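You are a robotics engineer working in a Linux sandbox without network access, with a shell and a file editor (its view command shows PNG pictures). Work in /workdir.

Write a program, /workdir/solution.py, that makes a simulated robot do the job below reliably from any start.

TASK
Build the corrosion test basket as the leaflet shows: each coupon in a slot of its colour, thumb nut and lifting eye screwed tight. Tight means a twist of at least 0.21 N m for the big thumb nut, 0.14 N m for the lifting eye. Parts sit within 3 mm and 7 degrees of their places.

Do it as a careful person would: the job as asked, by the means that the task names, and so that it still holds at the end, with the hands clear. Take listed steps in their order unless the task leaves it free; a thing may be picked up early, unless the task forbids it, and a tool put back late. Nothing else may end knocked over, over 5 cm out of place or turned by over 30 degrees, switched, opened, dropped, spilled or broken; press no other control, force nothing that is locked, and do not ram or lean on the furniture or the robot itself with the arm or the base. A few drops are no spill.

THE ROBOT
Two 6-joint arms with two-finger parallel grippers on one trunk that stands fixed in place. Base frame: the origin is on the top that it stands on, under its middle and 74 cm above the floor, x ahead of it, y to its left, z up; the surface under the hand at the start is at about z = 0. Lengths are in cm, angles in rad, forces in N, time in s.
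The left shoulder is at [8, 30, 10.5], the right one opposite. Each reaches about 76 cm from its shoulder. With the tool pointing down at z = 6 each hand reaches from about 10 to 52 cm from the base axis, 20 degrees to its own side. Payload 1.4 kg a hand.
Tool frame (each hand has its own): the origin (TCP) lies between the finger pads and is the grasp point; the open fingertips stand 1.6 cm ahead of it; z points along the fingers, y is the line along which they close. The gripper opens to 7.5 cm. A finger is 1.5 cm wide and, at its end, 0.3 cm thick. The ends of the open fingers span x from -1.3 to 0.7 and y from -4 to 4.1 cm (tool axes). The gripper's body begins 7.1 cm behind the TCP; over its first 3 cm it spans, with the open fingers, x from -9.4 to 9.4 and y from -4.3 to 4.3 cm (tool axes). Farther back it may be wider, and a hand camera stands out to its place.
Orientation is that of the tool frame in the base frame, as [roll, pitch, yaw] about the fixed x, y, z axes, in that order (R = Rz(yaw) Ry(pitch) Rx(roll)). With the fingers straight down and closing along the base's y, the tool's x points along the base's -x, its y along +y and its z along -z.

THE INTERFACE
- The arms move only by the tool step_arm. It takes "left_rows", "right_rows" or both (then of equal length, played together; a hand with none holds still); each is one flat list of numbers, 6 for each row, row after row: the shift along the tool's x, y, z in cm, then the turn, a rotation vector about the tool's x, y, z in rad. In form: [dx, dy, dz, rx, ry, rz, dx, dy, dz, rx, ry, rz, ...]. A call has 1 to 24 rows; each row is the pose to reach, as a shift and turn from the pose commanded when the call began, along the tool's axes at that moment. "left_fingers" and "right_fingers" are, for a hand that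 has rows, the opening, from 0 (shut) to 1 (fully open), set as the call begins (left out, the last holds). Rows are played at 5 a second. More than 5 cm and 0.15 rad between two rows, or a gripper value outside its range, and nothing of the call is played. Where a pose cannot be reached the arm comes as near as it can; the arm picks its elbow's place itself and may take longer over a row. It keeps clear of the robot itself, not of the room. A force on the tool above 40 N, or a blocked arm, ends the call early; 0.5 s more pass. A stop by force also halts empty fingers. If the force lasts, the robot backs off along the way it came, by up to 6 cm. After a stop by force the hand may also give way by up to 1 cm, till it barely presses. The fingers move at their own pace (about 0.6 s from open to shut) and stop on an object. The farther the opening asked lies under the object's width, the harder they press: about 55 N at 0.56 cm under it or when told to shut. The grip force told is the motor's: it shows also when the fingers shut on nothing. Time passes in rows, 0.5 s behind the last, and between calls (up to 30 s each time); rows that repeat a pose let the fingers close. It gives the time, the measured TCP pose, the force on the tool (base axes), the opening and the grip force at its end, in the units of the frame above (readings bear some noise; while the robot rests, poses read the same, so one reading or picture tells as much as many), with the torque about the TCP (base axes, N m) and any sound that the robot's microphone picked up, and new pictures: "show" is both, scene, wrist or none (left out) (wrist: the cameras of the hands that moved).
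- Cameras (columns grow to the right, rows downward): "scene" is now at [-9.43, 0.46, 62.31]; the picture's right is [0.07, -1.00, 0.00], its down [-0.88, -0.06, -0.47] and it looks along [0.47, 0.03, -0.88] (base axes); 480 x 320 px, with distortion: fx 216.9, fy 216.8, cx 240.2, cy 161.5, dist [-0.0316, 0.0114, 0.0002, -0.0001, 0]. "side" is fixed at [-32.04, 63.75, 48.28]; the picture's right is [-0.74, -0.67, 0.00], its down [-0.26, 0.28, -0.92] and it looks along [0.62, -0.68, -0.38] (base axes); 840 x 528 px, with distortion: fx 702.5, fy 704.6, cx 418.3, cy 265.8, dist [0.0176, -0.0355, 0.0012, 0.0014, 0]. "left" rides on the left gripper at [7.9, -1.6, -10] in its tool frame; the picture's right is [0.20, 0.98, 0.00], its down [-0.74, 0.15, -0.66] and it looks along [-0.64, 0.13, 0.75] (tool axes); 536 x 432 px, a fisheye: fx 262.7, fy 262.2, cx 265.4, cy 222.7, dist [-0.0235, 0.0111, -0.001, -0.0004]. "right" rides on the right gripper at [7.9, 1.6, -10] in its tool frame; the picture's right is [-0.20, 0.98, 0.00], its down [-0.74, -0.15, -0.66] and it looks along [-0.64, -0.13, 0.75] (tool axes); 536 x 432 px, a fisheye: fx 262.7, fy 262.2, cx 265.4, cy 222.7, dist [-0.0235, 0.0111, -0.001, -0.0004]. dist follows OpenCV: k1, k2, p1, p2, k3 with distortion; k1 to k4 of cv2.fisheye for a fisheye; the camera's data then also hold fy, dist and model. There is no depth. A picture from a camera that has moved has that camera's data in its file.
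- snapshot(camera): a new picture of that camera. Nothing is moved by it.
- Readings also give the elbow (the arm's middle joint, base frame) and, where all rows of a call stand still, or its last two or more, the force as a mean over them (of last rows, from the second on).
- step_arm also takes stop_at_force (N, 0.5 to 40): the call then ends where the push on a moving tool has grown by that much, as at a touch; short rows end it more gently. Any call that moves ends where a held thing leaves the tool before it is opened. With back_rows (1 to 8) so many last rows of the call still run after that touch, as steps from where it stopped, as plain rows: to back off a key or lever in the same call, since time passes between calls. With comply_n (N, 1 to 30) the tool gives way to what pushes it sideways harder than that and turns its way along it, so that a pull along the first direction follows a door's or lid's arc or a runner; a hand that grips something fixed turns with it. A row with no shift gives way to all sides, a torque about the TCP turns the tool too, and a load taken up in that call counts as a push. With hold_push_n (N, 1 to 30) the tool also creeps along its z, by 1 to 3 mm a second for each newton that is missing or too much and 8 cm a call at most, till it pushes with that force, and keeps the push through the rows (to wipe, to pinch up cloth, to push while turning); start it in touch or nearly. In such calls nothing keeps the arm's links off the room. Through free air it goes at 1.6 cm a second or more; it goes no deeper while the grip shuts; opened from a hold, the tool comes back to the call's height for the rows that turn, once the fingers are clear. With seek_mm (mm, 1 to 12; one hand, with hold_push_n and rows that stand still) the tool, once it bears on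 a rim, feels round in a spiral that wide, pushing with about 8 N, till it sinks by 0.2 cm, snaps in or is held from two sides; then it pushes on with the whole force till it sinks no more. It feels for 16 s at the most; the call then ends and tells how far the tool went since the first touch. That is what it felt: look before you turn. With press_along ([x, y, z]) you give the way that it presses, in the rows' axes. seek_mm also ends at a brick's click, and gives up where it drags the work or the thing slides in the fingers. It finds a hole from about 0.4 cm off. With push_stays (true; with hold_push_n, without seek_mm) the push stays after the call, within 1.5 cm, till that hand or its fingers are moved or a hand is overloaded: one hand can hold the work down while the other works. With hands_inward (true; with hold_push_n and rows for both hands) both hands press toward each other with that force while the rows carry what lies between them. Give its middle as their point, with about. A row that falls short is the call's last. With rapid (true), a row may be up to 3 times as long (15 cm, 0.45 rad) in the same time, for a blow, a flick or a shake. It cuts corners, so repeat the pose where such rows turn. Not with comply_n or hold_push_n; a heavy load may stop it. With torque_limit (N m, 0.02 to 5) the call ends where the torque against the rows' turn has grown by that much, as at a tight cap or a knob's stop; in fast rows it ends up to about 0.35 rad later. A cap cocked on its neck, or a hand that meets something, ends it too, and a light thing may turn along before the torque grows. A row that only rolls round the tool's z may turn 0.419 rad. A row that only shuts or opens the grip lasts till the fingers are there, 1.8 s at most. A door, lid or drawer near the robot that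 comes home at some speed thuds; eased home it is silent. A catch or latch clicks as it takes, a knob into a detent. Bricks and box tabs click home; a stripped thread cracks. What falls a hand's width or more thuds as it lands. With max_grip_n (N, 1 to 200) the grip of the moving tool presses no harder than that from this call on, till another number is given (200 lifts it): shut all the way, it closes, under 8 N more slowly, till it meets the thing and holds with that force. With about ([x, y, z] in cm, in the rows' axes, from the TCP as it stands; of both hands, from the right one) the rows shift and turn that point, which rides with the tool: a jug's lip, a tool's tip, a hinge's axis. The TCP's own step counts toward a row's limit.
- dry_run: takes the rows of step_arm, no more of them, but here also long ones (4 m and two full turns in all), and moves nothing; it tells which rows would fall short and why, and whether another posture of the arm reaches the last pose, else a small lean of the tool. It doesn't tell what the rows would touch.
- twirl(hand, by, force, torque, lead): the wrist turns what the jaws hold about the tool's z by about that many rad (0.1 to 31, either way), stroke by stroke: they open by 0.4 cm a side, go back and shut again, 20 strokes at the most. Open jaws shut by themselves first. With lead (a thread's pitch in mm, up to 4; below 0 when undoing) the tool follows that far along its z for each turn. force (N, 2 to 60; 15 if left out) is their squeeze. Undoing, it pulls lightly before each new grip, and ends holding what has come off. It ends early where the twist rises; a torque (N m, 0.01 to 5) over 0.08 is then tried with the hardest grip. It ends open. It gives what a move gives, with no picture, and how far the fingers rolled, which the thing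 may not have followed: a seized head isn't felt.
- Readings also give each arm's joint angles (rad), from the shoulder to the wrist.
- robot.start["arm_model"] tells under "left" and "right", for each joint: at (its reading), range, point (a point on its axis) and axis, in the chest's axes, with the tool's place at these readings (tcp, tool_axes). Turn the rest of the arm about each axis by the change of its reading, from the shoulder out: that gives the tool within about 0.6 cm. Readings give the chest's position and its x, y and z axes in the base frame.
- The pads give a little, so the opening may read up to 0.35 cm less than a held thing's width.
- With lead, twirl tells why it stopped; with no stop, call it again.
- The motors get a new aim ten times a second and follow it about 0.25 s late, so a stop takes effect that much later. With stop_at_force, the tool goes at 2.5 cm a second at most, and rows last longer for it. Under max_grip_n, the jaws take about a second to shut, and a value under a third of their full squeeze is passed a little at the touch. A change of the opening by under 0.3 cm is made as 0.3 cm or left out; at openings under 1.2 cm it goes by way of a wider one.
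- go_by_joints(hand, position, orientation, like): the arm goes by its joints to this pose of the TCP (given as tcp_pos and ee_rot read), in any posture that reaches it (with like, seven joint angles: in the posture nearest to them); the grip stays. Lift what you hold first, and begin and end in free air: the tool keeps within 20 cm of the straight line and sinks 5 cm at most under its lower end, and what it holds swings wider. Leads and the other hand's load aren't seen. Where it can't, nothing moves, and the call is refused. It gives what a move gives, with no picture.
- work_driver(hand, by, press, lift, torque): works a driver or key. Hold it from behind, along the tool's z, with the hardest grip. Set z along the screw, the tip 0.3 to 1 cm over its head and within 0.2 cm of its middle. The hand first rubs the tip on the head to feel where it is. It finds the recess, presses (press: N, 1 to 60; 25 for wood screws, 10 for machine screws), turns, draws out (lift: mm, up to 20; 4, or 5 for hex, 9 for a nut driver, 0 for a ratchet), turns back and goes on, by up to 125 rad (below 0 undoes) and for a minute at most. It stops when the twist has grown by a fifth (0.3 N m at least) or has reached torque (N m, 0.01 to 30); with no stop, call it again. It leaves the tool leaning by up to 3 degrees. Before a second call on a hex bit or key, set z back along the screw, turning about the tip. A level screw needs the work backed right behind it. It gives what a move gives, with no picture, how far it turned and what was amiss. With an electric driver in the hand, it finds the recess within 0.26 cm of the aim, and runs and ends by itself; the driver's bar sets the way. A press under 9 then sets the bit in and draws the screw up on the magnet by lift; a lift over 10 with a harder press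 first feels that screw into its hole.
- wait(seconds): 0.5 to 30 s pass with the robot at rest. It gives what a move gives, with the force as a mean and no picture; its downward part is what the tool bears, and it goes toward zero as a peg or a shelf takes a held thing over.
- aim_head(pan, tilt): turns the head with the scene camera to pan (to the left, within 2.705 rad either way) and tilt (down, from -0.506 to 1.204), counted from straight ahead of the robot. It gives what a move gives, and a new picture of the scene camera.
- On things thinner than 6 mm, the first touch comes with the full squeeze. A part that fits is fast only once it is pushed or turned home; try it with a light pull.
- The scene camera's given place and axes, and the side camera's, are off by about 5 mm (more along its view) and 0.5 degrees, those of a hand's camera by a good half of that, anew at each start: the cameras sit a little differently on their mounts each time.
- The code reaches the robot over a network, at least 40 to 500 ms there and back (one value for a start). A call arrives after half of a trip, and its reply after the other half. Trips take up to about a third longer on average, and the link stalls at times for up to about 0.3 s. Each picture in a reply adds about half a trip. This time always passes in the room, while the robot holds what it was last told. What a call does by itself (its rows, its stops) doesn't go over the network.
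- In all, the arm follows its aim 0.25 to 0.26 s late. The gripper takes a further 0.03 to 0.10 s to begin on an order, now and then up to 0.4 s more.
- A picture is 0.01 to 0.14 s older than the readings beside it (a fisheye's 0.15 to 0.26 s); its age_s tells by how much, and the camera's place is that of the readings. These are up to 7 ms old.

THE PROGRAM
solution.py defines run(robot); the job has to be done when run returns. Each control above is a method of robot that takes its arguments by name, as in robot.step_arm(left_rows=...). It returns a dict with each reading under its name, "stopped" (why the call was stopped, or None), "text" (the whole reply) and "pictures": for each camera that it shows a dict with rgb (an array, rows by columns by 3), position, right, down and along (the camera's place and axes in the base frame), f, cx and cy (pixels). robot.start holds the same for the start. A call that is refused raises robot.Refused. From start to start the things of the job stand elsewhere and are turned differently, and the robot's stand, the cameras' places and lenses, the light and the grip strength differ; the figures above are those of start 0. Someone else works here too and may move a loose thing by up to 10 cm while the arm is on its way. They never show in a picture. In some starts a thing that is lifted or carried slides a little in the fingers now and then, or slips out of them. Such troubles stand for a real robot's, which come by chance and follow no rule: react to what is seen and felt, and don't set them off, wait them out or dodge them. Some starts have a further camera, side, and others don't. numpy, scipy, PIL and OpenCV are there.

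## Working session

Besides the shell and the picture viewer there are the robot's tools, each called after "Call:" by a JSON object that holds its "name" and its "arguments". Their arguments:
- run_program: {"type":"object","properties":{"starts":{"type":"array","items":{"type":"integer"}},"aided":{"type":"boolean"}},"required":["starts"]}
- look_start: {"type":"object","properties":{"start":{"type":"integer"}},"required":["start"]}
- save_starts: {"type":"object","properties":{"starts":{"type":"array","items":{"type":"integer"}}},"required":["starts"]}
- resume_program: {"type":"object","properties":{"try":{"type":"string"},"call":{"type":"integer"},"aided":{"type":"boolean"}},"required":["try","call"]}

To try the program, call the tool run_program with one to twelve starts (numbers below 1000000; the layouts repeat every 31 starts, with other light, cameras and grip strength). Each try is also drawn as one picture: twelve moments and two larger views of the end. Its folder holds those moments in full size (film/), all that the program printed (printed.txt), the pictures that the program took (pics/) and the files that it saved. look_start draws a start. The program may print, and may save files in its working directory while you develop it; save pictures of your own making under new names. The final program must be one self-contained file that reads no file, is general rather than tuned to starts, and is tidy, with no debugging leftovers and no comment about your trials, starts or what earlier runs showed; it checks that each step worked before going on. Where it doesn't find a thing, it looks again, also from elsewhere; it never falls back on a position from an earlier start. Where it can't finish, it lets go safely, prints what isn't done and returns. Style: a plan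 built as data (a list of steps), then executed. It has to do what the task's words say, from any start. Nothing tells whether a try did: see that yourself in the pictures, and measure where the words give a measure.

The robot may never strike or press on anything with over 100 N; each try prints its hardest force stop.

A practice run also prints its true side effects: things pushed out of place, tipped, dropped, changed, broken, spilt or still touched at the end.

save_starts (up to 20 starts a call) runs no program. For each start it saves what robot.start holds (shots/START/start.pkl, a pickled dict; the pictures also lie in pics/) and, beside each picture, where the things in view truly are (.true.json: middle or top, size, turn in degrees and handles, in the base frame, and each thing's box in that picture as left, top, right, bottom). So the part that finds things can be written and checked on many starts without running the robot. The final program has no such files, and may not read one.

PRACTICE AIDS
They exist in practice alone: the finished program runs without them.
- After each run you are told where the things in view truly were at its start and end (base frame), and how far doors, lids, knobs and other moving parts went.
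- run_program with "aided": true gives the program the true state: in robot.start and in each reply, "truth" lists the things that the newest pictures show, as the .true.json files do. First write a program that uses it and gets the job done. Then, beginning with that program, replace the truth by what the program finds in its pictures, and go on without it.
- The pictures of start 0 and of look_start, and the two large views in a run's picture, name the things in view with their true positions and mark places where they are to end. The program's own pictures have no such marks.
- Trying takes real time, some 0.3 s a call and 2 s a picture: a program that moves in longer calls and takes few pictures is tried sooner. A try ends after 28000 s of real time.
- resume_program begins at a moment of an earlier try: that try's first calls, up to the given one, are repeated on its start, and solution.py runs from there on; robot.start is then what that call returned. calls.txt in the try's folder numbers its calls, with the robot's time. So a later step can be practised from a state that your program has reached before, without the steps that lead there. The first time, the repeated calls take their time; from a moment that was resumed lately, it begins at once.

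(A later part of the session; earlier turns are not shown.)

```bash
cd /workdir; cat src/k_job* src/h_plan* src/i_sight*; cat dev/r1.py
```

```text
# ---------------------------------------------------------------- the plan

class Step:
    """One thing to do. seat is the part's place on the part that it goes on.

    It meets its guide at depth above the seat, and a pin or the rods' tips at catch above it."""

    def __init__(self, action, part, on=None, seat=None, depth=0.0, catch=0.0, torque=None):
        self.action, self.part, self.on, self.seat = action, part, on, seat
        self.depth, self.catch, self.torque = depth, catch, torque


PLAN = [
    Step("calibrate", "cameras"),
    Step("find", "parts"),
    Step("stand", "foot"),
    Step("fit", "carrier", "foot", at(0, 0, 1.5), depth=13.3, catch=1.5),
    Step("fit", "sleeve", "foot", at(0, 0, 5.1), depth=9.7),
    *[Step("fit", f"coupon {i + 1}", "carrier", at(*polar(SLOT_RADIUS, i * PI / 3, 0.4), i * PI / 3), depth=1.4)
      for i in range(6)],
    *[Step("fit", f"guard rod {i + 1}", "carrier", at(*polar(HOLE_RADIUS, angle, 0.4)), depth=1.4)
      for i, angle in enumerate(HOLE_ANGLES)],
    Step("fit", "keeper", "foot", at(0, 0, 9.1), depth=5.7, catch=0.9),
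    Step("fit", "washer", "foot", at(0, 0, 11.5), depth=3.3),
    Step("fit", "nut", "foot", at(0, 0, 12.85), depth=1.95),
    Step("screw", "nut", "foot", at(0, 0, 12.0), depth=0.85, torque=0.21),
    Step("fit", "eye", "foot", at(0, 0, 14.1), depth=0.7),
    Step("screw", "eye", "foot", at(0, 0, 13.6), depth=0.5, torque=0.14),
]
CLEAR_HANDS = Step("finish", "hands")


def run(robot):
    builder, to_do = Builder(robot, PLAN), list(PLAN)
    try:
        while to_do:
            builder.perform(to_do[0])
            del to_do[0]
        print("The basket is built, with the thumb nut and the lifting eye tight.")
    except Exception as trouble:  # Whatever it is, the hands still have to let go.
        print(f"Stopped: {trouble}. Not done: " + ", ".join(f"{step.action} {step.part}" for step in to_do) + ".")
    try:
        builder.perform(CLEAR_HANDS)
    except Trouble as trouble:
        print(f"The hands are not clear: {trouble}.")
# ---------------------------------------------------------------- choosing grips

PAD = np.array([0.05, 0.0, 1.1])
YAWS = np.arange(24) * 15 * DEG
# A part's weight and the squeeze that holds it (N), and after how many steps of yaw it looks the same again.
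TRAITS = {"foot": (12.3, 60, 24), "carrier": (3.3, 60, 24), "sleeve": (0.0, 60, 1), "coupon": (0.3, 35, 12),
          "guard": (0.4, 35, 1), "keeper": (1.0, 35, 8), "washer": (0.0, 35, 1), "nut": (0.4, 35, 1),
          "eye": (0.4, 60, 1)}


class Handle:
    """Ways to hold a kind of part where it is so wide: for each height and lean, one at each yaw of the tool.

    The heights are the fingertips' on a part that stands. With clearance they are the pads', and the fingers reach
    no farther than that past the axis of a part that lies. Keyed parts are held at those yaws only. A handle that is
    not final serves only to move the part on the bench."""

    def __init__(self, kind, heights, width, keyed=range(24), leans=range(-30, 51, 10), clearance=None, final=True):
        self.width, self.final = width, final
        self.weight, self.squeeze, self.symmetry = TRAITS[kind]
        self.hover = KINDS[kind][1][-1][-1] - min(heights) + 1.2
        self.press = 0.4 * (kind == "washer" or (clearance or 1) < 0.6)
        holds = [self.hold(height, lean * DEG, clearance) for height in heights for lean in leans]
        self.holds = np.array([[at(0, 0, 0, yaw) @ hold for yaw in YAWS] for hold in holds])
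        balls = hand_balls("left", width + 1.8)
        points = balls[:, :3] @ np.swapaxes(self.holds[..., :3, :3], -1, -2) + self.holds[..., None, :3, 3]
        room = distances(points, np.array(Thing(kind, kind, np.eye(4)).blocks())).min(-1) - balls[:, 3]
        self.usable = (room / needed_room(balls)).min(-1) > 0.7
        self.usable[:, [i for i in range(24) if i not in keyed]] = False

    @staticmethod
    def hold(height, lean, clearance):
        T = tool(height * UP, 0, lean) @ pose(-PAD)
        if clearance is None:
            return moved(T, (0.45 * np.cos(lean) + 0.62 * abs(np.sin(lean))) * UP)
        reach = np.max(np.sign(lean) * apply(T, FINGER_BALLS[:, :3])[:, 0] + FINGER_BALLS[:, 3])
        return moved(T, (-np.sign(lean) * max(reach + 0.07 - clearance, 0), 0, 0))

    def fits(self, gap):
        """Whether fingers that have shut to this gap hold the part."""
        return gap > 0.06 and abs(gap - self.width + 0.08) < 0.35


def needed_room(balls):
    """The fingertips may come closer to things than the rest of the hand."""
    return 0.12 + 0.07 * np.linalg.norm(balls[:, :3] - PAD, axis=1) * (balls[:, 2] < 0.5)


STANDING_HANDLES = {
    "foot": Handle("foot", [10.5], 0.8),
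    "carrier": Handle("carrier", [2.05], 2.4, leans=(-25, -20, -15, 0, 15, 30, 45)),
    "sleeve": Handle("sleeve", [2.3], 1.8),
    "coupon": Handle("coupon", [5.4], 0.3, (0, 12), range(-30, 51, 5)),
    "guard": Handle("guard", [5.6], 1.0),
    "keeper": Handle("keeper", [1.05], 2.4),
    "washer": Handle("washer", [0.1], 2.5),
    "nut": Handle("nut", [0.25], 3.2),
}
ACROSS = [sign * lean for sign in (1, -1) for lean in (50, 57, 65, 75, 90, 105, 120)]
LYING_HANDLES = {
    "sleeve": [Handle("sleeve", [2.9], 1.8, (6, 18), ACROSS, 0.9)],
    "coupon": [Handle("coupon", [5.9, 3.5], 2.0, (6, 18), ACROSS, 0.15),
               Handle("coupon", [5.9], 0.3, (0, 12), ACROSS, 1.0)],
    "guard": [Handle("guard", [5.9, 3.8, 1.5], 1.0, (6, 18), ACROSS, 0.5)],
    "eye": [Handle("eye", [EYE_RING], 3.1, (6, 18), (80, 85, 90, 100, 110), np.inf),
            Handle("eye", [0.9], 2.1, (5, 6, 7, 17, 18, 19), (*range(-140, -59, 10), *range(60, 141, 10)), np.inf,
                   final=False)],
}
TURNING_HANDLES = {
    "nut": STANDING_HANDLES["nut"],
    "eye": Handle("eye", [0.8], 2.1, (0, 12), range(-10, 21, 5), np.inf),
}
STROKE_GAP = 5.2
BEST_STATION = np.array([21.0, 1.0])


def penalty(merit):
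    """What a grip of this merit costs when ways of doing the whole job are compared."""
    return (2.6 - merit) ** 2 + 8 * max(1 - merit, 0) if merit else 50


class Goal:
    """A pose for a part on a bearer (None: the bench), reached from rise above. No grip for it beats its worth."""

    def __init__(self, T, bearer, rise, worth=3.0):
        self.pose, self.bearer, self.rise, self.worth = T, bearer, rise, worth
        self.merits = {}


class Grip:
    """An arm, a handle, one of its holds (the tool's pose in the part's axes), and the part's pose and bearer to be."""

    def __init__(self, merit, arm=None, handle=None, hold=None, goal=None, bearer=None):
        self.merit, self.arm, self.handle, self.hold, self.goal, self.bearer = merit, arm, handle, hold, goal, bearer


def best_of(grips):
    return max(grips, key=lambda grip: grip.merit, default=Grip(0.0))


class Planner:
    """Finds the arm and the grip that suit a part both where it is and where it is to go."""

    def __init__(self, bench):
        self.bench = bench

    def merits(self, arm, thing, tools, width, spare, rise):
        """How well each tool pose suits a grip of this width, opened by spare and reached from rise above; 0: not."""
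        slack = np.minimum(arm.slack(tools), arm.slack(moved(tools, rise * UP)))
        spare_slack = slack - (0.04 if rise else -0.015)
        merits, reached = np.zeros(len(tools)), spare_slack > 0
        if reached.any():
            balls = np.r_[hand_balls(arm.side, width + spare), finger_balls(width)]
            room = self.bench.room(tools[reached], balls, self.bench.obstacles(arm, self.bench.family(thing)))
            ratio = room / needed_room(balls)
            tips, rest = ratio[:, balls[:, 2] > 0.5].min(1), ratio[:, balls[:, 2] <= 0.5].min(1)
            lean = np.arccos(np.clip(-tools[reached, 2, 2], -1, 1))
            ease = np.minimum(slack[reached] / 0.2, 1) + np.minimum(rest / 2, 1) + 0.6 - 0.5 * lean
            ease *= np.interp(spare_slack[reached], (0, 0.055), (0.05, 1))
            ease *= self.bench.leeway(tools[reached], balls)
            merits[reached] = np.maximum(ease, 0) * np.clip((rest - 0.4) / 0.5, 0, 1) ** 2 * (tips > 0.3)
        return merits

    def rate(self, arm, thing, handle, T, rise, wanted, spare):
        """The merits of the handle's wanted holds on the thing at pose T."""
        merits = np.zeros(wanted.shape)
        merits[wanted] = self.merits(arm, thing, T @ handle.holds[wanted], handle.width, spare, rise)
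        return merits

    @staticmethod
    def handles(thing, T):
        return LYING_HANDLES[thing.kind] if tilt_of(T) > 0.3 else [STANDING_HANDLES[thing.kind]]

    def picks(self, arm, thing, handle, T, wanted=True):
        return self.rate(arm, thing, handle, T, 3.0 if tilt_of(T) > 0.3 else handle.hover, handle.usable & wanted, 1.8)

    def places(self, arm, thing, handle, goal):
        """The merits of the handle's holds at the goal, for each turn of the part that looks the same there."""
        if (arm, handle) not in goal.merits:
            shifts = range(0, 24, handle.symmetry if goal.bearer else 24)
            wanted = np.any([np.roll(handle.usable, shift, 1) for shift in shifts], 0)
            wanted &= handle.final or not goal.bearer
            merits = np.minimum(self.rate(arm, thing, handle, goal.pose, goal.rise, wanted, 0.9), goal.worth)
            goal.merits[arm, handle] = np.array([np.roll(merits, -shift, 1) for shift in shifts])
        return goal.merits[arm, handle]

    def direct(self, thing, goals, T=None):
        """The best grip for taking the thing from where it is, or from the pose T, straight to one of the goals."""
        T, grips = thing.grounded if T is None else T, []
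        for arm in self.bench.arms.values() if goals else ():
            for handle in self.handles(thing, T):
                places = [self.places(arm, thing, handle, goal) for goal in goals]
                picks = self.picks(arm, thing, handle, T, np.concatenate(places).any(0))
                for goal, merits in zip(goals, places):
                    least = np.minimum(picks, merits)
                    merits = (least > 0) * (0.7 * least + 0.15 * (picks + merits))
                    turn, row, yaw = np.unravel_index(merits.argmax(), merits.shape)
                    grips.append(Grip(min(merits.max(), goal.worth), arm, handle, handle.holds[row, yaw],
                                      goal.pose @ at(0, 0, 0, YAWS[turn * handle.symmetry]), goal.bearer))
        return best_of(grips)

    def as_held(self, thing, goal, rise):
        """Of the poses that look the same as the goal, the best one for a thing as it is held; None if none will do."""
        goals = np.array([goal @ at(0, 0, 0, yaw) for yaw in YAWS[::thing.bearer.handle.symmetry]])
        merits = self.merits(thing.bearer, thing, goals @ inv(thing.local), thing.bearer.handle.width, 0.9, rise)
        return goals[merits.argmax()] if merits.any() else None

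    def free_places(self, radius, but):
        """Places between the arms where a thing of this radius can stand, and the room around it there."""
        places = np.array([(x, y, 0.5) for x in np.arange(12, 42, 1.5) for y in np.arange(-24, 24.1, 1.5)])
        blocks = self.bench.obstacles(but=but)[1:]
        blocks[:, 5] = 0
        room = np.minimum(distances(places, blocks).min(1), self.bench.clutter[cells_of(places)] - 2) - radius
        return places[room > 1.2, :2], room[room > 1.2]

    def detour(self, thing, goals, aside=0.0):
        """The best grip for putting the thing down, at least aside from the first goal, where it can go on from."""
        radius = max(thing.shape[0][4], 2.5, thing.shape[-1][-1] / 2)
        spots, room = self.free_places(radius, self.bench.family(thing))
        reach = np.array([np.linalg.norm(spots - shoulder[:2], axis=1) for shoulder in SHOULDERS.values()])
        order = np.argsort(np.maximum(reach.max(0), 38) - 2 * np.minimum(room, 6))
        best, tried = Grip(0.0), []
        for spot in spots[order]:
            if len(tried) == 12 or best.merit > 1.5:
                break
            if norm(spot - goals[0].pose[:2, 3]) > aside and all(norm(spot - other) > 5 for other in tried):
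                tried.append(spot)
                stops = [Goal(T, None, 3.0, 0.85 * self.direct(thing, goals, T).merit)
                         for yaw in YAWS[::2] for T in at_rest(thing.kind, at(*spot, 0, yaw))]
                best = best_of([best, self.direct(thing, [stop for stop in stops if stop.worth > best.merit])])
        return best

    def way(self, thing, goal):
        """The first grip on the thing's way to the goal: straight there, or by a seat in the rack or the bench."""
        rack, goals = self.bench.things["rack"], [goal]
        if self.direct(thing, goals).merit < 1.2 and thing.kind in ("coupon", "guard"):
            taken = [part.local[:3, 3] for part in self.bench.borne_by(rack)]
            goals += [Goal(rack.pose @ seat, rack, 2.2, 0.85 * self.direct(thing, [goal], rack.pose @ seat).merit)
                      for kind, seat in RACK_SEATS.values()
                      if kind == thing.kind and all(norm(seat[:3, 3] - place) > 1 for place in taken)]
        grip = self.direct(thing, goals)
        return best_of([grip, self.detour(thing, goals)]) if grip.merit < 1.2 and thing.bearer is None else grip

    def choose(self, thing, goal):
        """The first grip on the best way to the goal, with either end for its top if the thing's ends are alike."""
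        grip = self.way(thing, goal)
        if thing.lying and thing.kind in REVERSIBLE:
            thing.reverse()
            other = self.way(thing, goal)
            if other.merit > grip.merit:
                return other
            thing.reverse()
        return grip

    def stroke(self, thing, T):
        """The best arm and hold for half turns of a part at T; the hold is the one in the middle of the stroke."""
        handle, grips = TURNING_HANDLES[thing.kind], []
        for arm in self.bench.arms.values():
            wanted = np.tile(handle.usable.any(1)[:, None], 24)
            merits = self.rate(arm, thing, handle, T, 0.0, wanted, STROKE_GAP - handle.width)
            merits = np.min([np.roll(merits, shift, 1) for shift in range(-6, 7)], 0)
            grips.append(Grip(merits.max(), arm, handle, handle.holds.reshape(-1, 4, 4)[merits.argmax()]))
        return best_of(grips)

    def viewpoints(self, thing, arms):
        """Arms and tool poses for a clear look at a thing, the best first and each well apart from the others."""
        bench, target, options = self.bench, thing.middle, []
        whole = bench.family(thing if thing.slotted else thing.root)
        others = [other for other in bench.things.values() if other not in whole]
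        solids = [solid for other in others for solid in other.solids(other.pose)]
        marks = (apply(thing.pose, thing.balls()[:, :3]) if thing.lying or thing.slotted else target[None]) + 0.5 * UP
        back = {"rack": 17, "foot": 15, "carrier": 11, "keeper": 11}.get(thing.kind, 8) + 4 * (not thing.sighted)
< truncated lines 278-383 >
...      cost = moving(grip) + self.rehearse(steps, grip.goal, least - moving(grip))
                        if cost < least:
                            best, least = grip, cost
        return best, least




# ---------------------------------------------------------------- seeing

OUTLOOKS = [("right", 45, -14), ("right", 24, -12), ("left", 22, -15), ("left", 24, 12), ("left", 45, 14),
            ("right", 22, 15)]
# How far a part may be shifted in its seat, and by how many degrees it may lean there.
PLAY_IN = {"rack": (0.4, 8), "carrier": (0.1, 4)}


class Eyes:
    """Finds things in the pictures and keeps the bench's notes up to date."""

    def __init__(self, bench):
        self.bench = bench

    def survey(self, arm=None):
        """The colours in a new picture of the head's camera, or of an open hand's."""
        survey = Survey(arm.look() if arm else View(self.bench.robot.snapshot(camera="scene")["pictures"]["scene"]))
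        survey.explain(BASES + [UPPER_ARMS[side] for side, other in self.bench.arms.items() if other.parked])
        if arm:
            for way in (1, -1):
                outline = [(x, way * y, z) for y in (3.4, 6.2) for x, z in ((1, 2), (-1, 2), (1, -7), (-10, -7))]
                survey.cover(apply(arm.pose, outline))
            survey.colours[int(0.6 * len(survey.colours)):] = Survey.NAMES.index("known")
        return survey

    def outlooks(self):
        """Surveys of the bench: from the head, then from the hands where they are empty."""
        bench = self.bench
        for arm in bench.arms.values():
            bench.park(arm)
        bench.robot.aim_head(pan=0.0, tilt=1.1)
        yield self.survey()
        for side, x, y in OUTLOOKS:
            arm = bench.arms[side]
            if not bench.borne_by(arm):
                bench.go(arm, tool((x, y, 0), heading(side, (x, y)), 0.55) @ at(0, 0, -23), Arm.OPEN)
                yield self.survey(arm)

    def single_out(self, survey, thing, margin):
        """Leaves out of a survey what might be taken for this small part."""
        for other in self.bench.things.values():
            if other is not thing and COLOURS[other.kind]:
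                survey.explain(other.blocks(), margin, COLOURS[thing.kind] - COLOURS[other.kind])
        survey.ignore_wide(thing.middle, 4.8)
        return survey

    def screens(self, arm, but):
        """The solids that may hide something from the arm's camera."""
        others = [thing for thing in self.bench.things.values() if thing not in but]
        return [solid_at(arm.pose, solid) for solid in hand_solids(arm.gap)] \
            + [solid for thing in others for solid in thing.solids(thing.pose)]

    @staticmethod
    def model(frame, shown, members=()):
        """The edges of the shown things in the axes of frame; each of the members may hide them."""
        poses = {thing: inv(frame) @ thing.pose for thing in [*shown, *members]}
        solids = {thing: thing.solids(poses[thing]) for thing in members}

        def edges(eye):
            rows = []
            for thing in shown:
                own = placed(poses[thing], thing.edges(apply(inv(poses[thing]), eye)))
                others = [solid for other in members if other is not thing for solid in solids[other]]
                rows.append(own[~hidden(eye, own[:, :3] + 0.12 * UP, others, 0.08)])
            return np.concatenate(rows)
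        return edges

    def find_mount(self, arm, view):
        """Finds the camera's place on the hand from the outline of the open fingers."""
        calibration, edges = self.bench.calibration, finger_edges(arm.gap)
        predict = lambda state: inv(arm.mount @ calibration.mount_error(arm.side, state))
        spread, reaches = [0.3] * 3 + [0.004] * 3, (9, 7, 5, 3, 2, 1.5, 1.5)
        found = fit(view, lambda eye: edges, view.pose @ predict(None), spread, (), reaches)
        noise = np.diag(np.square([0.02, 0.01, 0.03, 0.003, 0.003, 0.003]))
        return found.share > 0.7 and calibration.update(predict, calibration.slots[arm.side][9:15],
                                                        inv(view.pose) @ found.pose, found.information, noise)

    def spread(self, arm, T=None, landmark=None):
        """How far something at T, or a landmark, may seem to lie off, by what the calibration does not know."""
        calibration = self.bench.calibration
        slots = np.r_[calibration.slots[arm.side], calibration.slots.get(landmark, ())].astype(int)
        predict = lambda state: inv(arm.camera(state)) @ (calibration.landmark(landmark, state) if landmark else T)
        J = calibration.jacobian(predict, slots)
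        return np.sqrt(np.diag(J @ calibration.covariance @ J.T + 4 * calibration.PLAY))

    def sight(self, arm, view, thing, in_passing=False):
        """Fits a landmark with what it bears, and lets the calibration learn from it."""
        calibration, name, family = self.bench.calibration, thing.name, self.bench.family(thing)
        shown = [member for member in family if name == "rack" or member.kind in Calibration.LANDMARKS]
        model, screens = self.model(thing.pose, shown, family), self.screens(arm, family)
        spread = self.spread(arm, landmark=name)
        heights = np.array([0, -1, 1, -2, 2]) * max(spread[2], 0.2)
        guesses, span = [calibration.landmark(name) @ at(0, 0, z) for z in heights], max(2.5 * spread[:2].max(), 0.8)
        if in_passing and (span > 2.5 or len(visible_edges(view, model, guesses[0], screens)) < 60):
            return False
        loose, step = np.maximum(spread, [0.5, 0.5, 0.25, 0, 0, 0.05]), max(0.12, span / 18)
        reaches = (3, 2, 1.5, 1.5) if spread[3:].max() < 0.012 else (8, 6, 5, 4, 3, 2, 1.5, 1.5)
        if not thing.sighted and name == "rack":
            guesses = [guess @ at(0, 0, 0, yaw * DEG + half)
                       for guess in guesses for yaw in (-4, 0, 4) for half in (0, PI)]
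        elif not thing.sighted:
            def round_edges(eye):
                edges = model(eye)
                return edges[np.abs(np.linalg.norm(edges[:, :2], axis=1) - 3.5) > 2.05]
            turn = 55 if len(family) > 1 else 180
            guess = search(view, round_edges, guesses, span, step, screens)
            rough = fit(view, round_edges, guess, loose, screens, reaches)
            guesses, span = [rough.pose @ at(0, 0, 0, yaw) for yaw in np.arange(-turn, turn, 2.5) * DEG], 0.0
        found = fit(view, model, search(view, model, guesses, span, step, screens), loose, screens, reaches)
        yaw_known = thing.sighted or found.information[5, 5] >= 1e4
        if found.share < (0.75 if in_passing else 0.6) or found.count < 25 or not yaw_known:
            return False
        seen = inv(view.pose) @ found.pose
        learn = lambda: calibration.update(lambda state: inv(arm.camera(state)) @ calibration.landmark(name, state),
                                           np.r_[calibration.slots[arm.side], calibration.slots[name]],
                                           seen, found.information / (4 if in_passing else 1), calibration.PLAY)
        if not (thing.sighted and learn()):
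            if in_passing:
                return False
            calibration.put(name, found.pose, (2.0, 2.0, 0.3))
            level = abs(found.pose[2, 3]) < 1.0 and tilt_of(found.pose) < 2.5 * DEG
            if not (learn() or level and found.share > 0.8):
                return False
        for landmark in self.bench.borne_by(None):
            if landmark.name in Calibration.LANDMARKS:
                landmark.local = calibration.landmark(landmark.name)
        view.pose = arm.camera()
        if not in_passing:
            thing.local, thing.sighted = view.pose @ seen, True
        return True

    def look(self, arm, but):
        """A picture of the arm's camera; the calibration learns from the landmarks that it shows besides this thing."""
        view = arm.look()
        for thing in self.bench.borne_by(None):
            if thing.name in Calibration.LANDMARKS and thing.sighted and thing is not but.root \
                    and norm(thing.middle - view.pose[:3, 3]) < 38:
                self.sight(arm, view, thing, in_passing=True)
        return view

    def spot(self, arm, view, thing):
        """Fits a small part on the bench; a guard rod that lies, both ways round."""
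        frame, screens, lying = thing.pose @ inv(thing.posture), self.screens(arm, [thing]), thing.lying
        frame, options = at(*frame[:2, 3], 0, yaw_of(frame)), []
        spread = [1, 1, self.spread(arm, frame)[2], 0.005, 0.005, 0.2 if lying else 0.01]
        any_way = thing.kind == "eye" and not thing.sighted
        yaws = np.arange(0, 360, 12) if any_way else (0, -3, 3, -6, 6) if lying else (0,)
        guesses, two_ways = [frame @ at(0, 0, 0, yaw * DEG) for yaw in yaws], lying and thing.kind == "guard"
        edges = LYING_EDGES.get(thing.kind, thing.edges) if lying else thing.edges
        for posture in [thing.posture, thing.posture @ end_for_end(thing.shape[-1][-1])][:1 + two_ways]:
            model = lambda eye: placed(posture, edges(apply(inv(posture), eye)))
            guess = search(view, model, guesses, 2.0 if thing.sighted else 3.5, 0.15, screens)
            options.append((fit(view, model, guess, spread, screens), posture))
        found, posture = max(options, key=lambda option: option[0].count)
        if found.share < (0.4 if thing.kind in LYING_EDGES else 0.55) or found.count < 15:
            return False
        thing.local, thing.posture, thing.sighted = at(*found.pose[:3, 3], yaw_of(found.pose)) @ posture, posture, True
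        return True

    def variants(self, frame, thing):
        """The thing's edges as they are lit on the bench, and, less to be trusted, against any background."""
        lit = self.model(frame, [thing])
        return (lit, 0.0), (lambda eye: np.maximum(lit(eye), [-np.inf] * 9 + [1]), 0.1)

    def refine(self, arm, view, thing):
        """Whether a part is seen where it is to sit on another."""
        if thing.deceives(view.pose[:3, 3]):
            return False
        screens, spread = self.screens(arm, [thing]), [0.08, 0.08, 0.1, 0.02, 0.02, 0.05]
        least = {"eye": 0.35, "coupon": 0.55}.get(thing.kind, 0.48)
        for yaw in np.array([0, 15, -15, 30, 45]) * DEG if thing.kind == "eye" else (0.0,):
            for model, doubt in self.variants(thing.pose, thing):
                guess = thing.pose @ at(0, 0, 0, yaw)
                if thing.bearer.kind in PLAY_IN:
                    span, most = PLAY_IN[thing.bearer.kind]
                    leaning = [guess @ pose(rotvec=(tilt * DEG, 0, 0)) for tilt in range(-most, most + 1, 2)]
                    guess = search(view, model, leaning, span, 0.1, screens)
                found = fit(view, model, guess, spread, screens, (3, 2, 1.5, 1.5))
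                if found.share - doubt > least and found.count >= 8:
                    return True
        return False

    def in_hand(self, arm, view, thing):
        """Fits a held part, which may have slid or swivelled between the fingers."""
        frame, screens = arm.pose @ pose(PAD), self.screens(arm, [thing])
        swivelled, options = [frame @ pose(rotvec=(0, angle * DEG, 0)) for angle in range(-15, 16, 3)], []
        sunk = [moved(frame, -depth * UP) for depth in np.arange(-0.2, 1.45, 0.05)]
        for model, handicap in self.variants(frame, thing):
            slid = search(view, model, swivelled, 0.9, 0.1, screens, frame[:3, [0, 2]].T)
            for guess, doubt in ((frame, 0.0), (search(view, model, sunk, 0.0, 1.0, screens), 0.05), (slid, 0.22)):
                found = fit(view, model, guess, [0.15, 0.05, 0.08, 0.01, 0.025, 0.015], screens, (4, 3, 2, 1.5, 1.5))
                options.append((found.share * (found.count >= 8) - doubt - handicap, found.pose))
        share, T = max(options, key=lambda option: option[0])
        if share > 0.4:
            thing.local = inv(arm.pose) @ T @ inv(frame) @ thing.pose
        return share > 0.4

    def see(self, arm, view, thing):
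        """Fits a thing wherever it is noted to be; False if it is not there."""
        if thing.bearer is arm:
            return self.in_hand(arm, view, thing)
        if thing.bearer is not None:
            return self.see(arm, view, thing.root) and self.refine(arm, view, thing)
        return self.sight(arm, view, thing) if thing.name in Calibration.LANDMARKS else self.spot(arm, view, thing)

    def tints(self, arm, view, thing):
        """Redness and greenness of the carrier's six slot marks or the rack's six coupons; NaN for one not seen."""
        if thing.kind == "carrier":
            marks = [(x, y, 1.82) for x in np.linspace(2.9, 4.3, 5) for y in (-0.56, 0.56)]
            patches = [(thing, apply(thing.pose @ at(0, 0, 0, i * PI / 3), marks)) for i in range(6)]
        else:
            face = [(x, 0, z) for x in (-0.5, 0, 0.5) for z in np.linspace(3.5, 6.5, 5)]
            patches = [(part, apply(part.pose, face)) for part in self.bench.borne_by(thing) if part.kind == "coupon"]
        tints = np.full((6, 2), np.nan)
        for i, (part, points) in enumerate(patches):
            uv = view.project(points)
            clear = view.inside(uv) & ~hidden(view.pose[:3, 3], points, self.screens(arm, [part]), 0.1)
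            if clear.sum() >= 3:
                red, green, blue = np.log(np.maximum(np.median(view.sample(uv[clear]), 0), 0) + 4)
                tints[i] = red - blue, green - blue
        return tints
def evaluate(robot):
    robot.snapshot(camera='scene')
    if not Dev.truth: return 'no truth'
    F = true_pose('foot'); out = []
    def rel(t): return apply(inv(F), [*t['centre'][:2], t['foot_top_z'][0]])
    for n, z in (('carrier', 1.5), ('sleeve', 5.1), ('keeper', 9.1), ('washer', 11.5), ('nut', 12.0), ('eye', 13.6)):
        t = Dev.truth[TRUE_NAMES[n]][0]; d = rel(t) - [0, 0, z]
        if norm(d) > .2 or t['tilt'] > 3: out.append(f"{n} off {d} tilt {t['tilt']}")
    for n in ('copper coupon', 'brass coupon', 'steel coupon', 'guard rod'):
        for t in Dev.truth[n]:
            p = rel(t); a = np.arctan2(p[1], p[0]) / DEG % 360
            if abs(norm(p[:2]) - (4.6 if n[0] == 'g' else 3.6)) > .3 or abs(p[2] - 1.9) > .15 or t['tilt'] > 5: out.append(f"{n} at {p} tilt {t['tilt']}")
            log(n, p, round(a), t['tilt'])
    return '; '.join(out) or 'ALL IN PLACE'
def go_on(robot, b, first):
    try:
        for step in PLAN[first:]:
            save_state(b, f'{PLAN.index(step)} {step.action} {step.part}')
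            b.perform(step)
        b.perform(CLEAR_HANDS); save_state(b, 'end')
        e = evaluate(robot); log('EVAL', e); print(e)
    except Exception as e: log(traceback.format_exc()); print('FAIL', step.action, step.part, repr(e))
    print('t', Dev.t, 'calls', Dev.calls)
def run(robot):
    robot = Wrapped(robot); go_on(robot, Builder(robot, PLAN), 0)
```

```bash
cd /workdir; cp -r src scratch/src_044; tools/build.sh dev/trace.py dev/r1.py; wc -l solution.py; cat src/e2_survey.py src/e3_fallen.py
```

```text
2555 solution.py
# ---------------------------------------------------------------- finding things by their colours
# A colour is told by its brightness, redness and greenness, as logarithms and relative to the bench top.

PALETTE = {"bench": (0, 0, 0), "shade": (-0.4, 0, 0), "white": (0.55, 0.42, 0.22), "grey": (0.15, 0.31, 0.13),
           "dark": (-0.6, 0.33, 0.15), "blue": (-0.42, -0.5, -0.29), "purple": (-0.32, 0.35, -0.21),
           "warm": (0.1, 0.9, 0.45)}
TONE_WEIGHTS = (0.55, 1, 1.3)
# The height at which a thing shows its colours, its radius there, and the least share of each group of colours.
LOOKS = {
    "rack": (1.8, 5.4, [(0.6, "purple")]),
    "carrier": (1.8, 5.4, [(0.5, "white"), (0.08, "warm"), (0.9, "white", "warm", "grey", "dark")]),
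    "foot": (1.5, 5.7, [(0.92, "white")]),
    "keeper": (0.8, 5.4, [(0.9, "grey")]),
    "sleeve": (2.0, 1.0, [(0.8, "blue")]),
    "nut": (0.8, 1.5, [(0.9, "dark")]),
    "eye": (1.0, 1.9, [(0.55, "white", "grey")]),
}
BACKGROUND = ("bench", "shade", "purple")
BUILT_ON = [(0.95, "white", "grey", "warm", "dark", "blue")]
CELL, MAP_CORNER = 0.4, np.array([-10.0, -60.0])
MAP = np.stack(np.meshgrid(*[MAP_CORNER[i] + CELL * np.arange(n) for i, n in enumerate((200, 320))], indexing="ij"), -1)
IN_REACH = (np.abs(MAP - [28, 0]) < [34, 50]).all(2) & (np.abs(MAP[..., 1]) < 30 + MAP[..., 0])


def disc(radius):
    reach = np.arange(-int(radius / CELL), int(radius / CELL) + 1) * CELL
    return (np.hypot(*np.meshgrid(reach, reach)) <= radius).astype(np.uint8)


def cells_of(points):
    index = np.rint((np.asarray(points)[..., :2] - MAP_CORNER) / CELL).astype(int)
    return tuple(np.clip(index[..., i], 0, MAP.shape[i] - 1) for i in range(2))


class Survey:
    """A view with each pixel put to a colour of the palette, or marked as part of a known thing."""

    NAMES = list(PALETTE) + ["known"]

    def __init__(self, view):
        self.view = view
        logs = np.log(cv2.GaussianBlur(view.rgb, (0, 0), 0.5) + 4)
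        rows, cols, inside = self.pixels_of(0.0)
        top = logs[rows, cols][inside]
        blueness = top[:, 2] - top[:, 0]
        bench = np.median(top[blueness > np.percentile(blueness, 97) - 0.15], 0)
        red, green, blue = np.moveaxis(logs - bench, -1, 0)
        self.tones = np.stack([green, red - blue, green - blue], -1)
        misfit = (((self.tones[:, :, None] - list(PALETTE.values())) * TONE_WEIGHTS) ** 2).sum(-1)
        self.colours = misfit.argmin(-1).astype(np.uint8)

    def ignore_unchanged(self, earlier):
        """Marks the pixels that look as they did in an earlier survey from the same place."""
        change = cv2.GaussianBlur(self.tones - earlier.tones, (0, 0), 0.8) * TONE_WEIGHTS
        self.colours[np.linalg.norm(change, axis=2) < 0.1] = self.NAMES.index("known")

    def pixels_of(self, height):
        uv = self.view.project(np.dstack([MAP, np.full(MAP.shape[:2], height)]))
        rows, cols = (np.clip(np.rint(uv[..., 1 - i]).astype(int), 0, self.view.rgb.shape[i] - 1) for i in range(2))
        return rows, cols, self.view.inside(uv)

    def among(self, names):
        return np.isin(np.arange(len(self.NAMES)), [self.NAMES.index(name) for name in names])[self.colours]

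    def cover(self, points, but=()):
        """Marks the pixels that the hull of these points covers, but for those of some colours."""
        if (apply(inv(self.view.pose), points)[:, 2] > 0).all():
            hull = cv2.convexHull(np.rint(self.view.project(points)).astype(np.int32))
            inside = cv2.fillConvexPoly(np.zeros_like(self.colours), hull, 1) > 0
            self.colours[inside & ~self.among(but)] = self.NAMES.index("known")

    def explain(self, blocks, margin=0.7, but=()):
        for row in blocks:
            self.cover(corners(*row, margin), but)

    def ignore_wide(self, point, width):
        """Marks whatever is neither bench nor rack, and would be wider than this at the distance of the point."""
        radius = width / 2 * self.view.focal[0] / norm(point - self.view.pose[:3, 3])
        solid = ~self.among((*BACKGROUND, "known"))
        cores = cv2.distanceTransform(solid.astype(np.uint8), cv2.DIST_L2, 5) > radius
        near = cv2.distanceTransform((~cores).astype(np.uint8), cv2.DIST_L2, 5) < 1.6 * radius
        self.colours[near & solid] = self.NAMES.index("known")

    def mask(self, height, *names):
        """The map's cells that show one of these colours."""
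        rows, cols, inside = self.pixels_of(height)
        return self.among(names)[rows, cols] & inside

    def share(self, height, radius, *names):
        kernel = disc(radius).astype(np.float32)
        return cv2.filter2D(self.mask(height, *names).astype(np.float32), -1, kernel / kernel.sum())

    def likeness(self, kind, top):
        """How much each cell looks like a thing of this kind, built on up to top, with bare bench around it."""
        height, radius, groups = (top, 5.4, BUILT_ON) if top else LOOKS[kind]
        unknown = np.maximum(1 - self.share(height, radius, "known"), 0.3)
        within = np.prod([np.minimum(self.share(level, radius, *names) / unknown / least, 1)
                          for least, *names in groups for level in {height, LOOKS[kind][0]}], 0)
        within *= 0.3 + 0.7 * unknown
        middle = self.share(height, radius + 0.5, *{name for _, *names in groups for name in names})
        if kind == "rack":
            return within * middle
        inner, outer = disc(radius + 1.0).sum(), disc(radius + 2.6).sum()
        bare = [self.share(height, radius + more, "bench", "shade", "blue")
                + 0.65 * self.share(height, radius + more, "known") for more in (1.0, 2.6)]
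        around = (bare[1] * outer - bare[0] * inner) / (outer - inner)
        return within * (0.7 + 0.3 * middle) * np.clip((around - 0.4) / 0.5, 0.2, 1)

    def candidates(self, kind, top=None, count=4):
        """Places where a thing of this kind may stand, the likeliest first, with their likeness."""
        likeness, found = self.likeness(kind, top) * IN_REACH, []
        while len(found) < count and likeness.max() > 0.1:
            cell = np.unravel_index(likeness.argmax(), likeness.shape)
            found.append((self.rack_at(MAP[cell]) if kind == "rack" else at(*MAP[cell]), likeness[cell]))
            likeness[np.linalg.norm(MAP - MAP[cell], axis=2) < 2 * LOOKS[kind][1] + 1] = 0
        return found

    def rack_at(self, xy):
        purple = cv2.morphologyEx(self.mask(1.8, "purple").astype(np.uint8), cv2.MORPH_OPEN, disc(0.5))
        patches = cv2.connectedComponents(cv2.morphologyEx(purple, cv2.MORPH_CLOSE, disc(2.0)))[1]
        points = MAP[(patches == patches[cells_of(xy)]) & (purple > 0)]
        middle, (length, width), degrees = cv2.minAreaRect(np.r_[points, [xy]].astype(np.float32))
        return at(*middle, 0, wrap(degrees * DEG + (PI / 2 if width > length else 0), PI))

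    def is_bare(self, xy):
        return self.share(0.8, 1.2, "bench", "shade")[cells_of(xy)] > 0.95

    def clutter(self):
        """Each cell's distance from whatever stands on the bench, ahead of the robot, and is not known."""
        taken = self.mask(0.0, *self.NAMES[2:-1]) & (MAP[..., 0] > 16)
        taken = cv2.morphologyEx(taken.astype(np.uint8), cv2.MORPH_OPEN, disc(0.9))
        return CELL * cv2.distanceTransform(1 - taken, cv2.DIST_L2, 5)



# ---------------------------------------------------------------- finding a small part, however it lies

COLOURS = {"rack": set(), "sleeve": {"blue"}, "coupon": {"warm", "dark"}, "nut": {"dark"},
           "carrier": {"white", "warm", "dark"},
           **{kind: {"white", "grey"} for kind in ("foot", "keeper", "guard", "washer", "eye")}}


def skin(kind, count=300):
    """Points spread over a part's surface, and normals as long as the area that each stands for."""
    hulls = [ConvexHull(corners(*row)) for row in KINDS[kind][1]]
    triangles = np.concatenate([hull.points[hull.simplices] for hull in hulls])
    normals = np.concatenate([hull.equations[:, :3] for hull in hulls])
    areas = np.linalg.norm(np.cross(triangles[:, 1] - triangles[:, 0], triangles[:, 2] - triangles[:, 0]), axis=1) / 2
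    chosen = np.searchsorted(np.cumsum(areas), (np.arange(count) + 0.5) / count * areas.sum())
    shares = np.random.default_rng(0).dirichlet((1, 1, 1), count)
    return (shares[..., None] * triangles[chosen]).sum(1), normals[chosen] * areas.sum() / count


def patches(survey, kind, near):
    """Places that show about as much of a part's colours as the part would; those near a given place first."""
    mask = cv2.morphologyEx(survey.mask(1.0, *COLOURS[kind]).astype(np.uint8), cv2.MORPH_OPEN, np.ones((2, 2)))
    _, _, stats, middles = cv2.connectedComponentsWithStats(mask)
    ratios = stats[1:, cv2.CC_STAT_AREA] * CELL ** 2 / (np.linalg.norm(skin(kind)[1], axis=1).sum() / 3)
    places = MAP_CORNER + CELL * middles[1:, ::-1]
    likeness = np.minimum(ratios, 2 / ratios).clip(0, 1) / (1 + np.linalg.norm(places - near[:2], axis=1) / 25)
    return [places[i] for i in np.argsort(-likeness) if likeness[i] > 0.08]


class Silhouettes:
    """Finds the pose in which a part covers most of its own colours, and least of others, in a few surveys."""

    def __init__(self, kind, surveys):
        self.kind, self.random = kind, np.random.default_rng(0)
        self.points, self.normals = skin(kind)
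        worth = np.array([(name in COLOURS[kind]) - (name in BACKGROUND) for name in Survey.NAMES], np.float32)
        self.pictures = [(survey.view, cv2.GaussianBlur(worth[survey.colours], (0, 0), 0.8)) for survey in surveys]

    def match(self, places, every=1):
        """For each place, the solid angle of the part's colours less that of others, and the whole solid angle."""
        poses, net, whole = lain(self.kind, places), 0.0, 0.0
        for view, worth in self.pictures:
            T = inv(view.pose) @ poses
            axes = np.swapaxes(T[:, :3, :3], 1, 2)
            points = self.points[::every] @ axes + T[:, None, :3, 3]
            facing = np.maximum(-(self.normals[::every] @ axes * points).sum(2), 0)
            angles = facing / np.linalg.norm(points, axis=2) ** 3
            uv = view.pixels(points).astype(np.float32)
            net += (angles * cv2.remap(worth, uv[..., 0], uv[..., 1], cv2.INTER_LINEAR)).sum(1)
            whole += angles.sum(1)
        return net, whole

    def climb(self, places, spread):
        """Breeds the best of these places with ever smaller changes. Returns the best one and its match."""
        for round_number in range(14):
            best = places[np.argsort(-self.match(places, 3 if round_number < 7 else 1)[0])[:25]]
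            changes = self.random.normal(size=(175, 6)) * spread * 0.8 ** round_number
            places = np.r_[best, np.repeat(best, 7, 0) + changes]
        return best[0], *np.ravel(self.match(best[:1]))

    def find(self, xy, tops, span):
        """The part's pose within span of xy, resting on one of the tops or leaning, and how well it matches there."""
        scatter = lambda place, spread: place + self.random.uniform(-1, 1, (1500, 6)) * spread
        level, options = np.array([0.4, 0.4, 0, 0.2, 0, 0]), []
        for top in tops:
            for height, tilt, roll in RESTS[self.kind]:
                place = self.climb(scatter([*xy, top + height, 0, tilt, roll], [span, span, 0, PI, 0, 0]), level)[0]
                options += [self.climb(scatter(place + [0, 0, 0, half, 0, 0], level)[:200], level / 2)
                            for half in (0, PI)]
        place, net, whole = max(options, key=lambda option: option[1])
        if self.kind in ("coupon", "guard") and len(self.pictures) > 1:
            free = np.array([1, 1, 1, 0.5, 0.5, 0.5 * (self.kind == "coupon")])
            places = np.r_[scatter(place, 2 * free), scatter([*xy, 3, 0, 1, 0], [2, 2, 2, PI, 0.7, PI * free[5]])]
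            leaning = self.climb(places, 0.4 * free)
            lowest = apply(lain(self.kind, leaning[0]), self.points)[:, 2].min()
            if leaning[1] > 1.2 * net and -0.8 < lowest < max(tops) + 0.8:
                place, net, whole = leaning
        return lain(self.kind, place), net / whole
```

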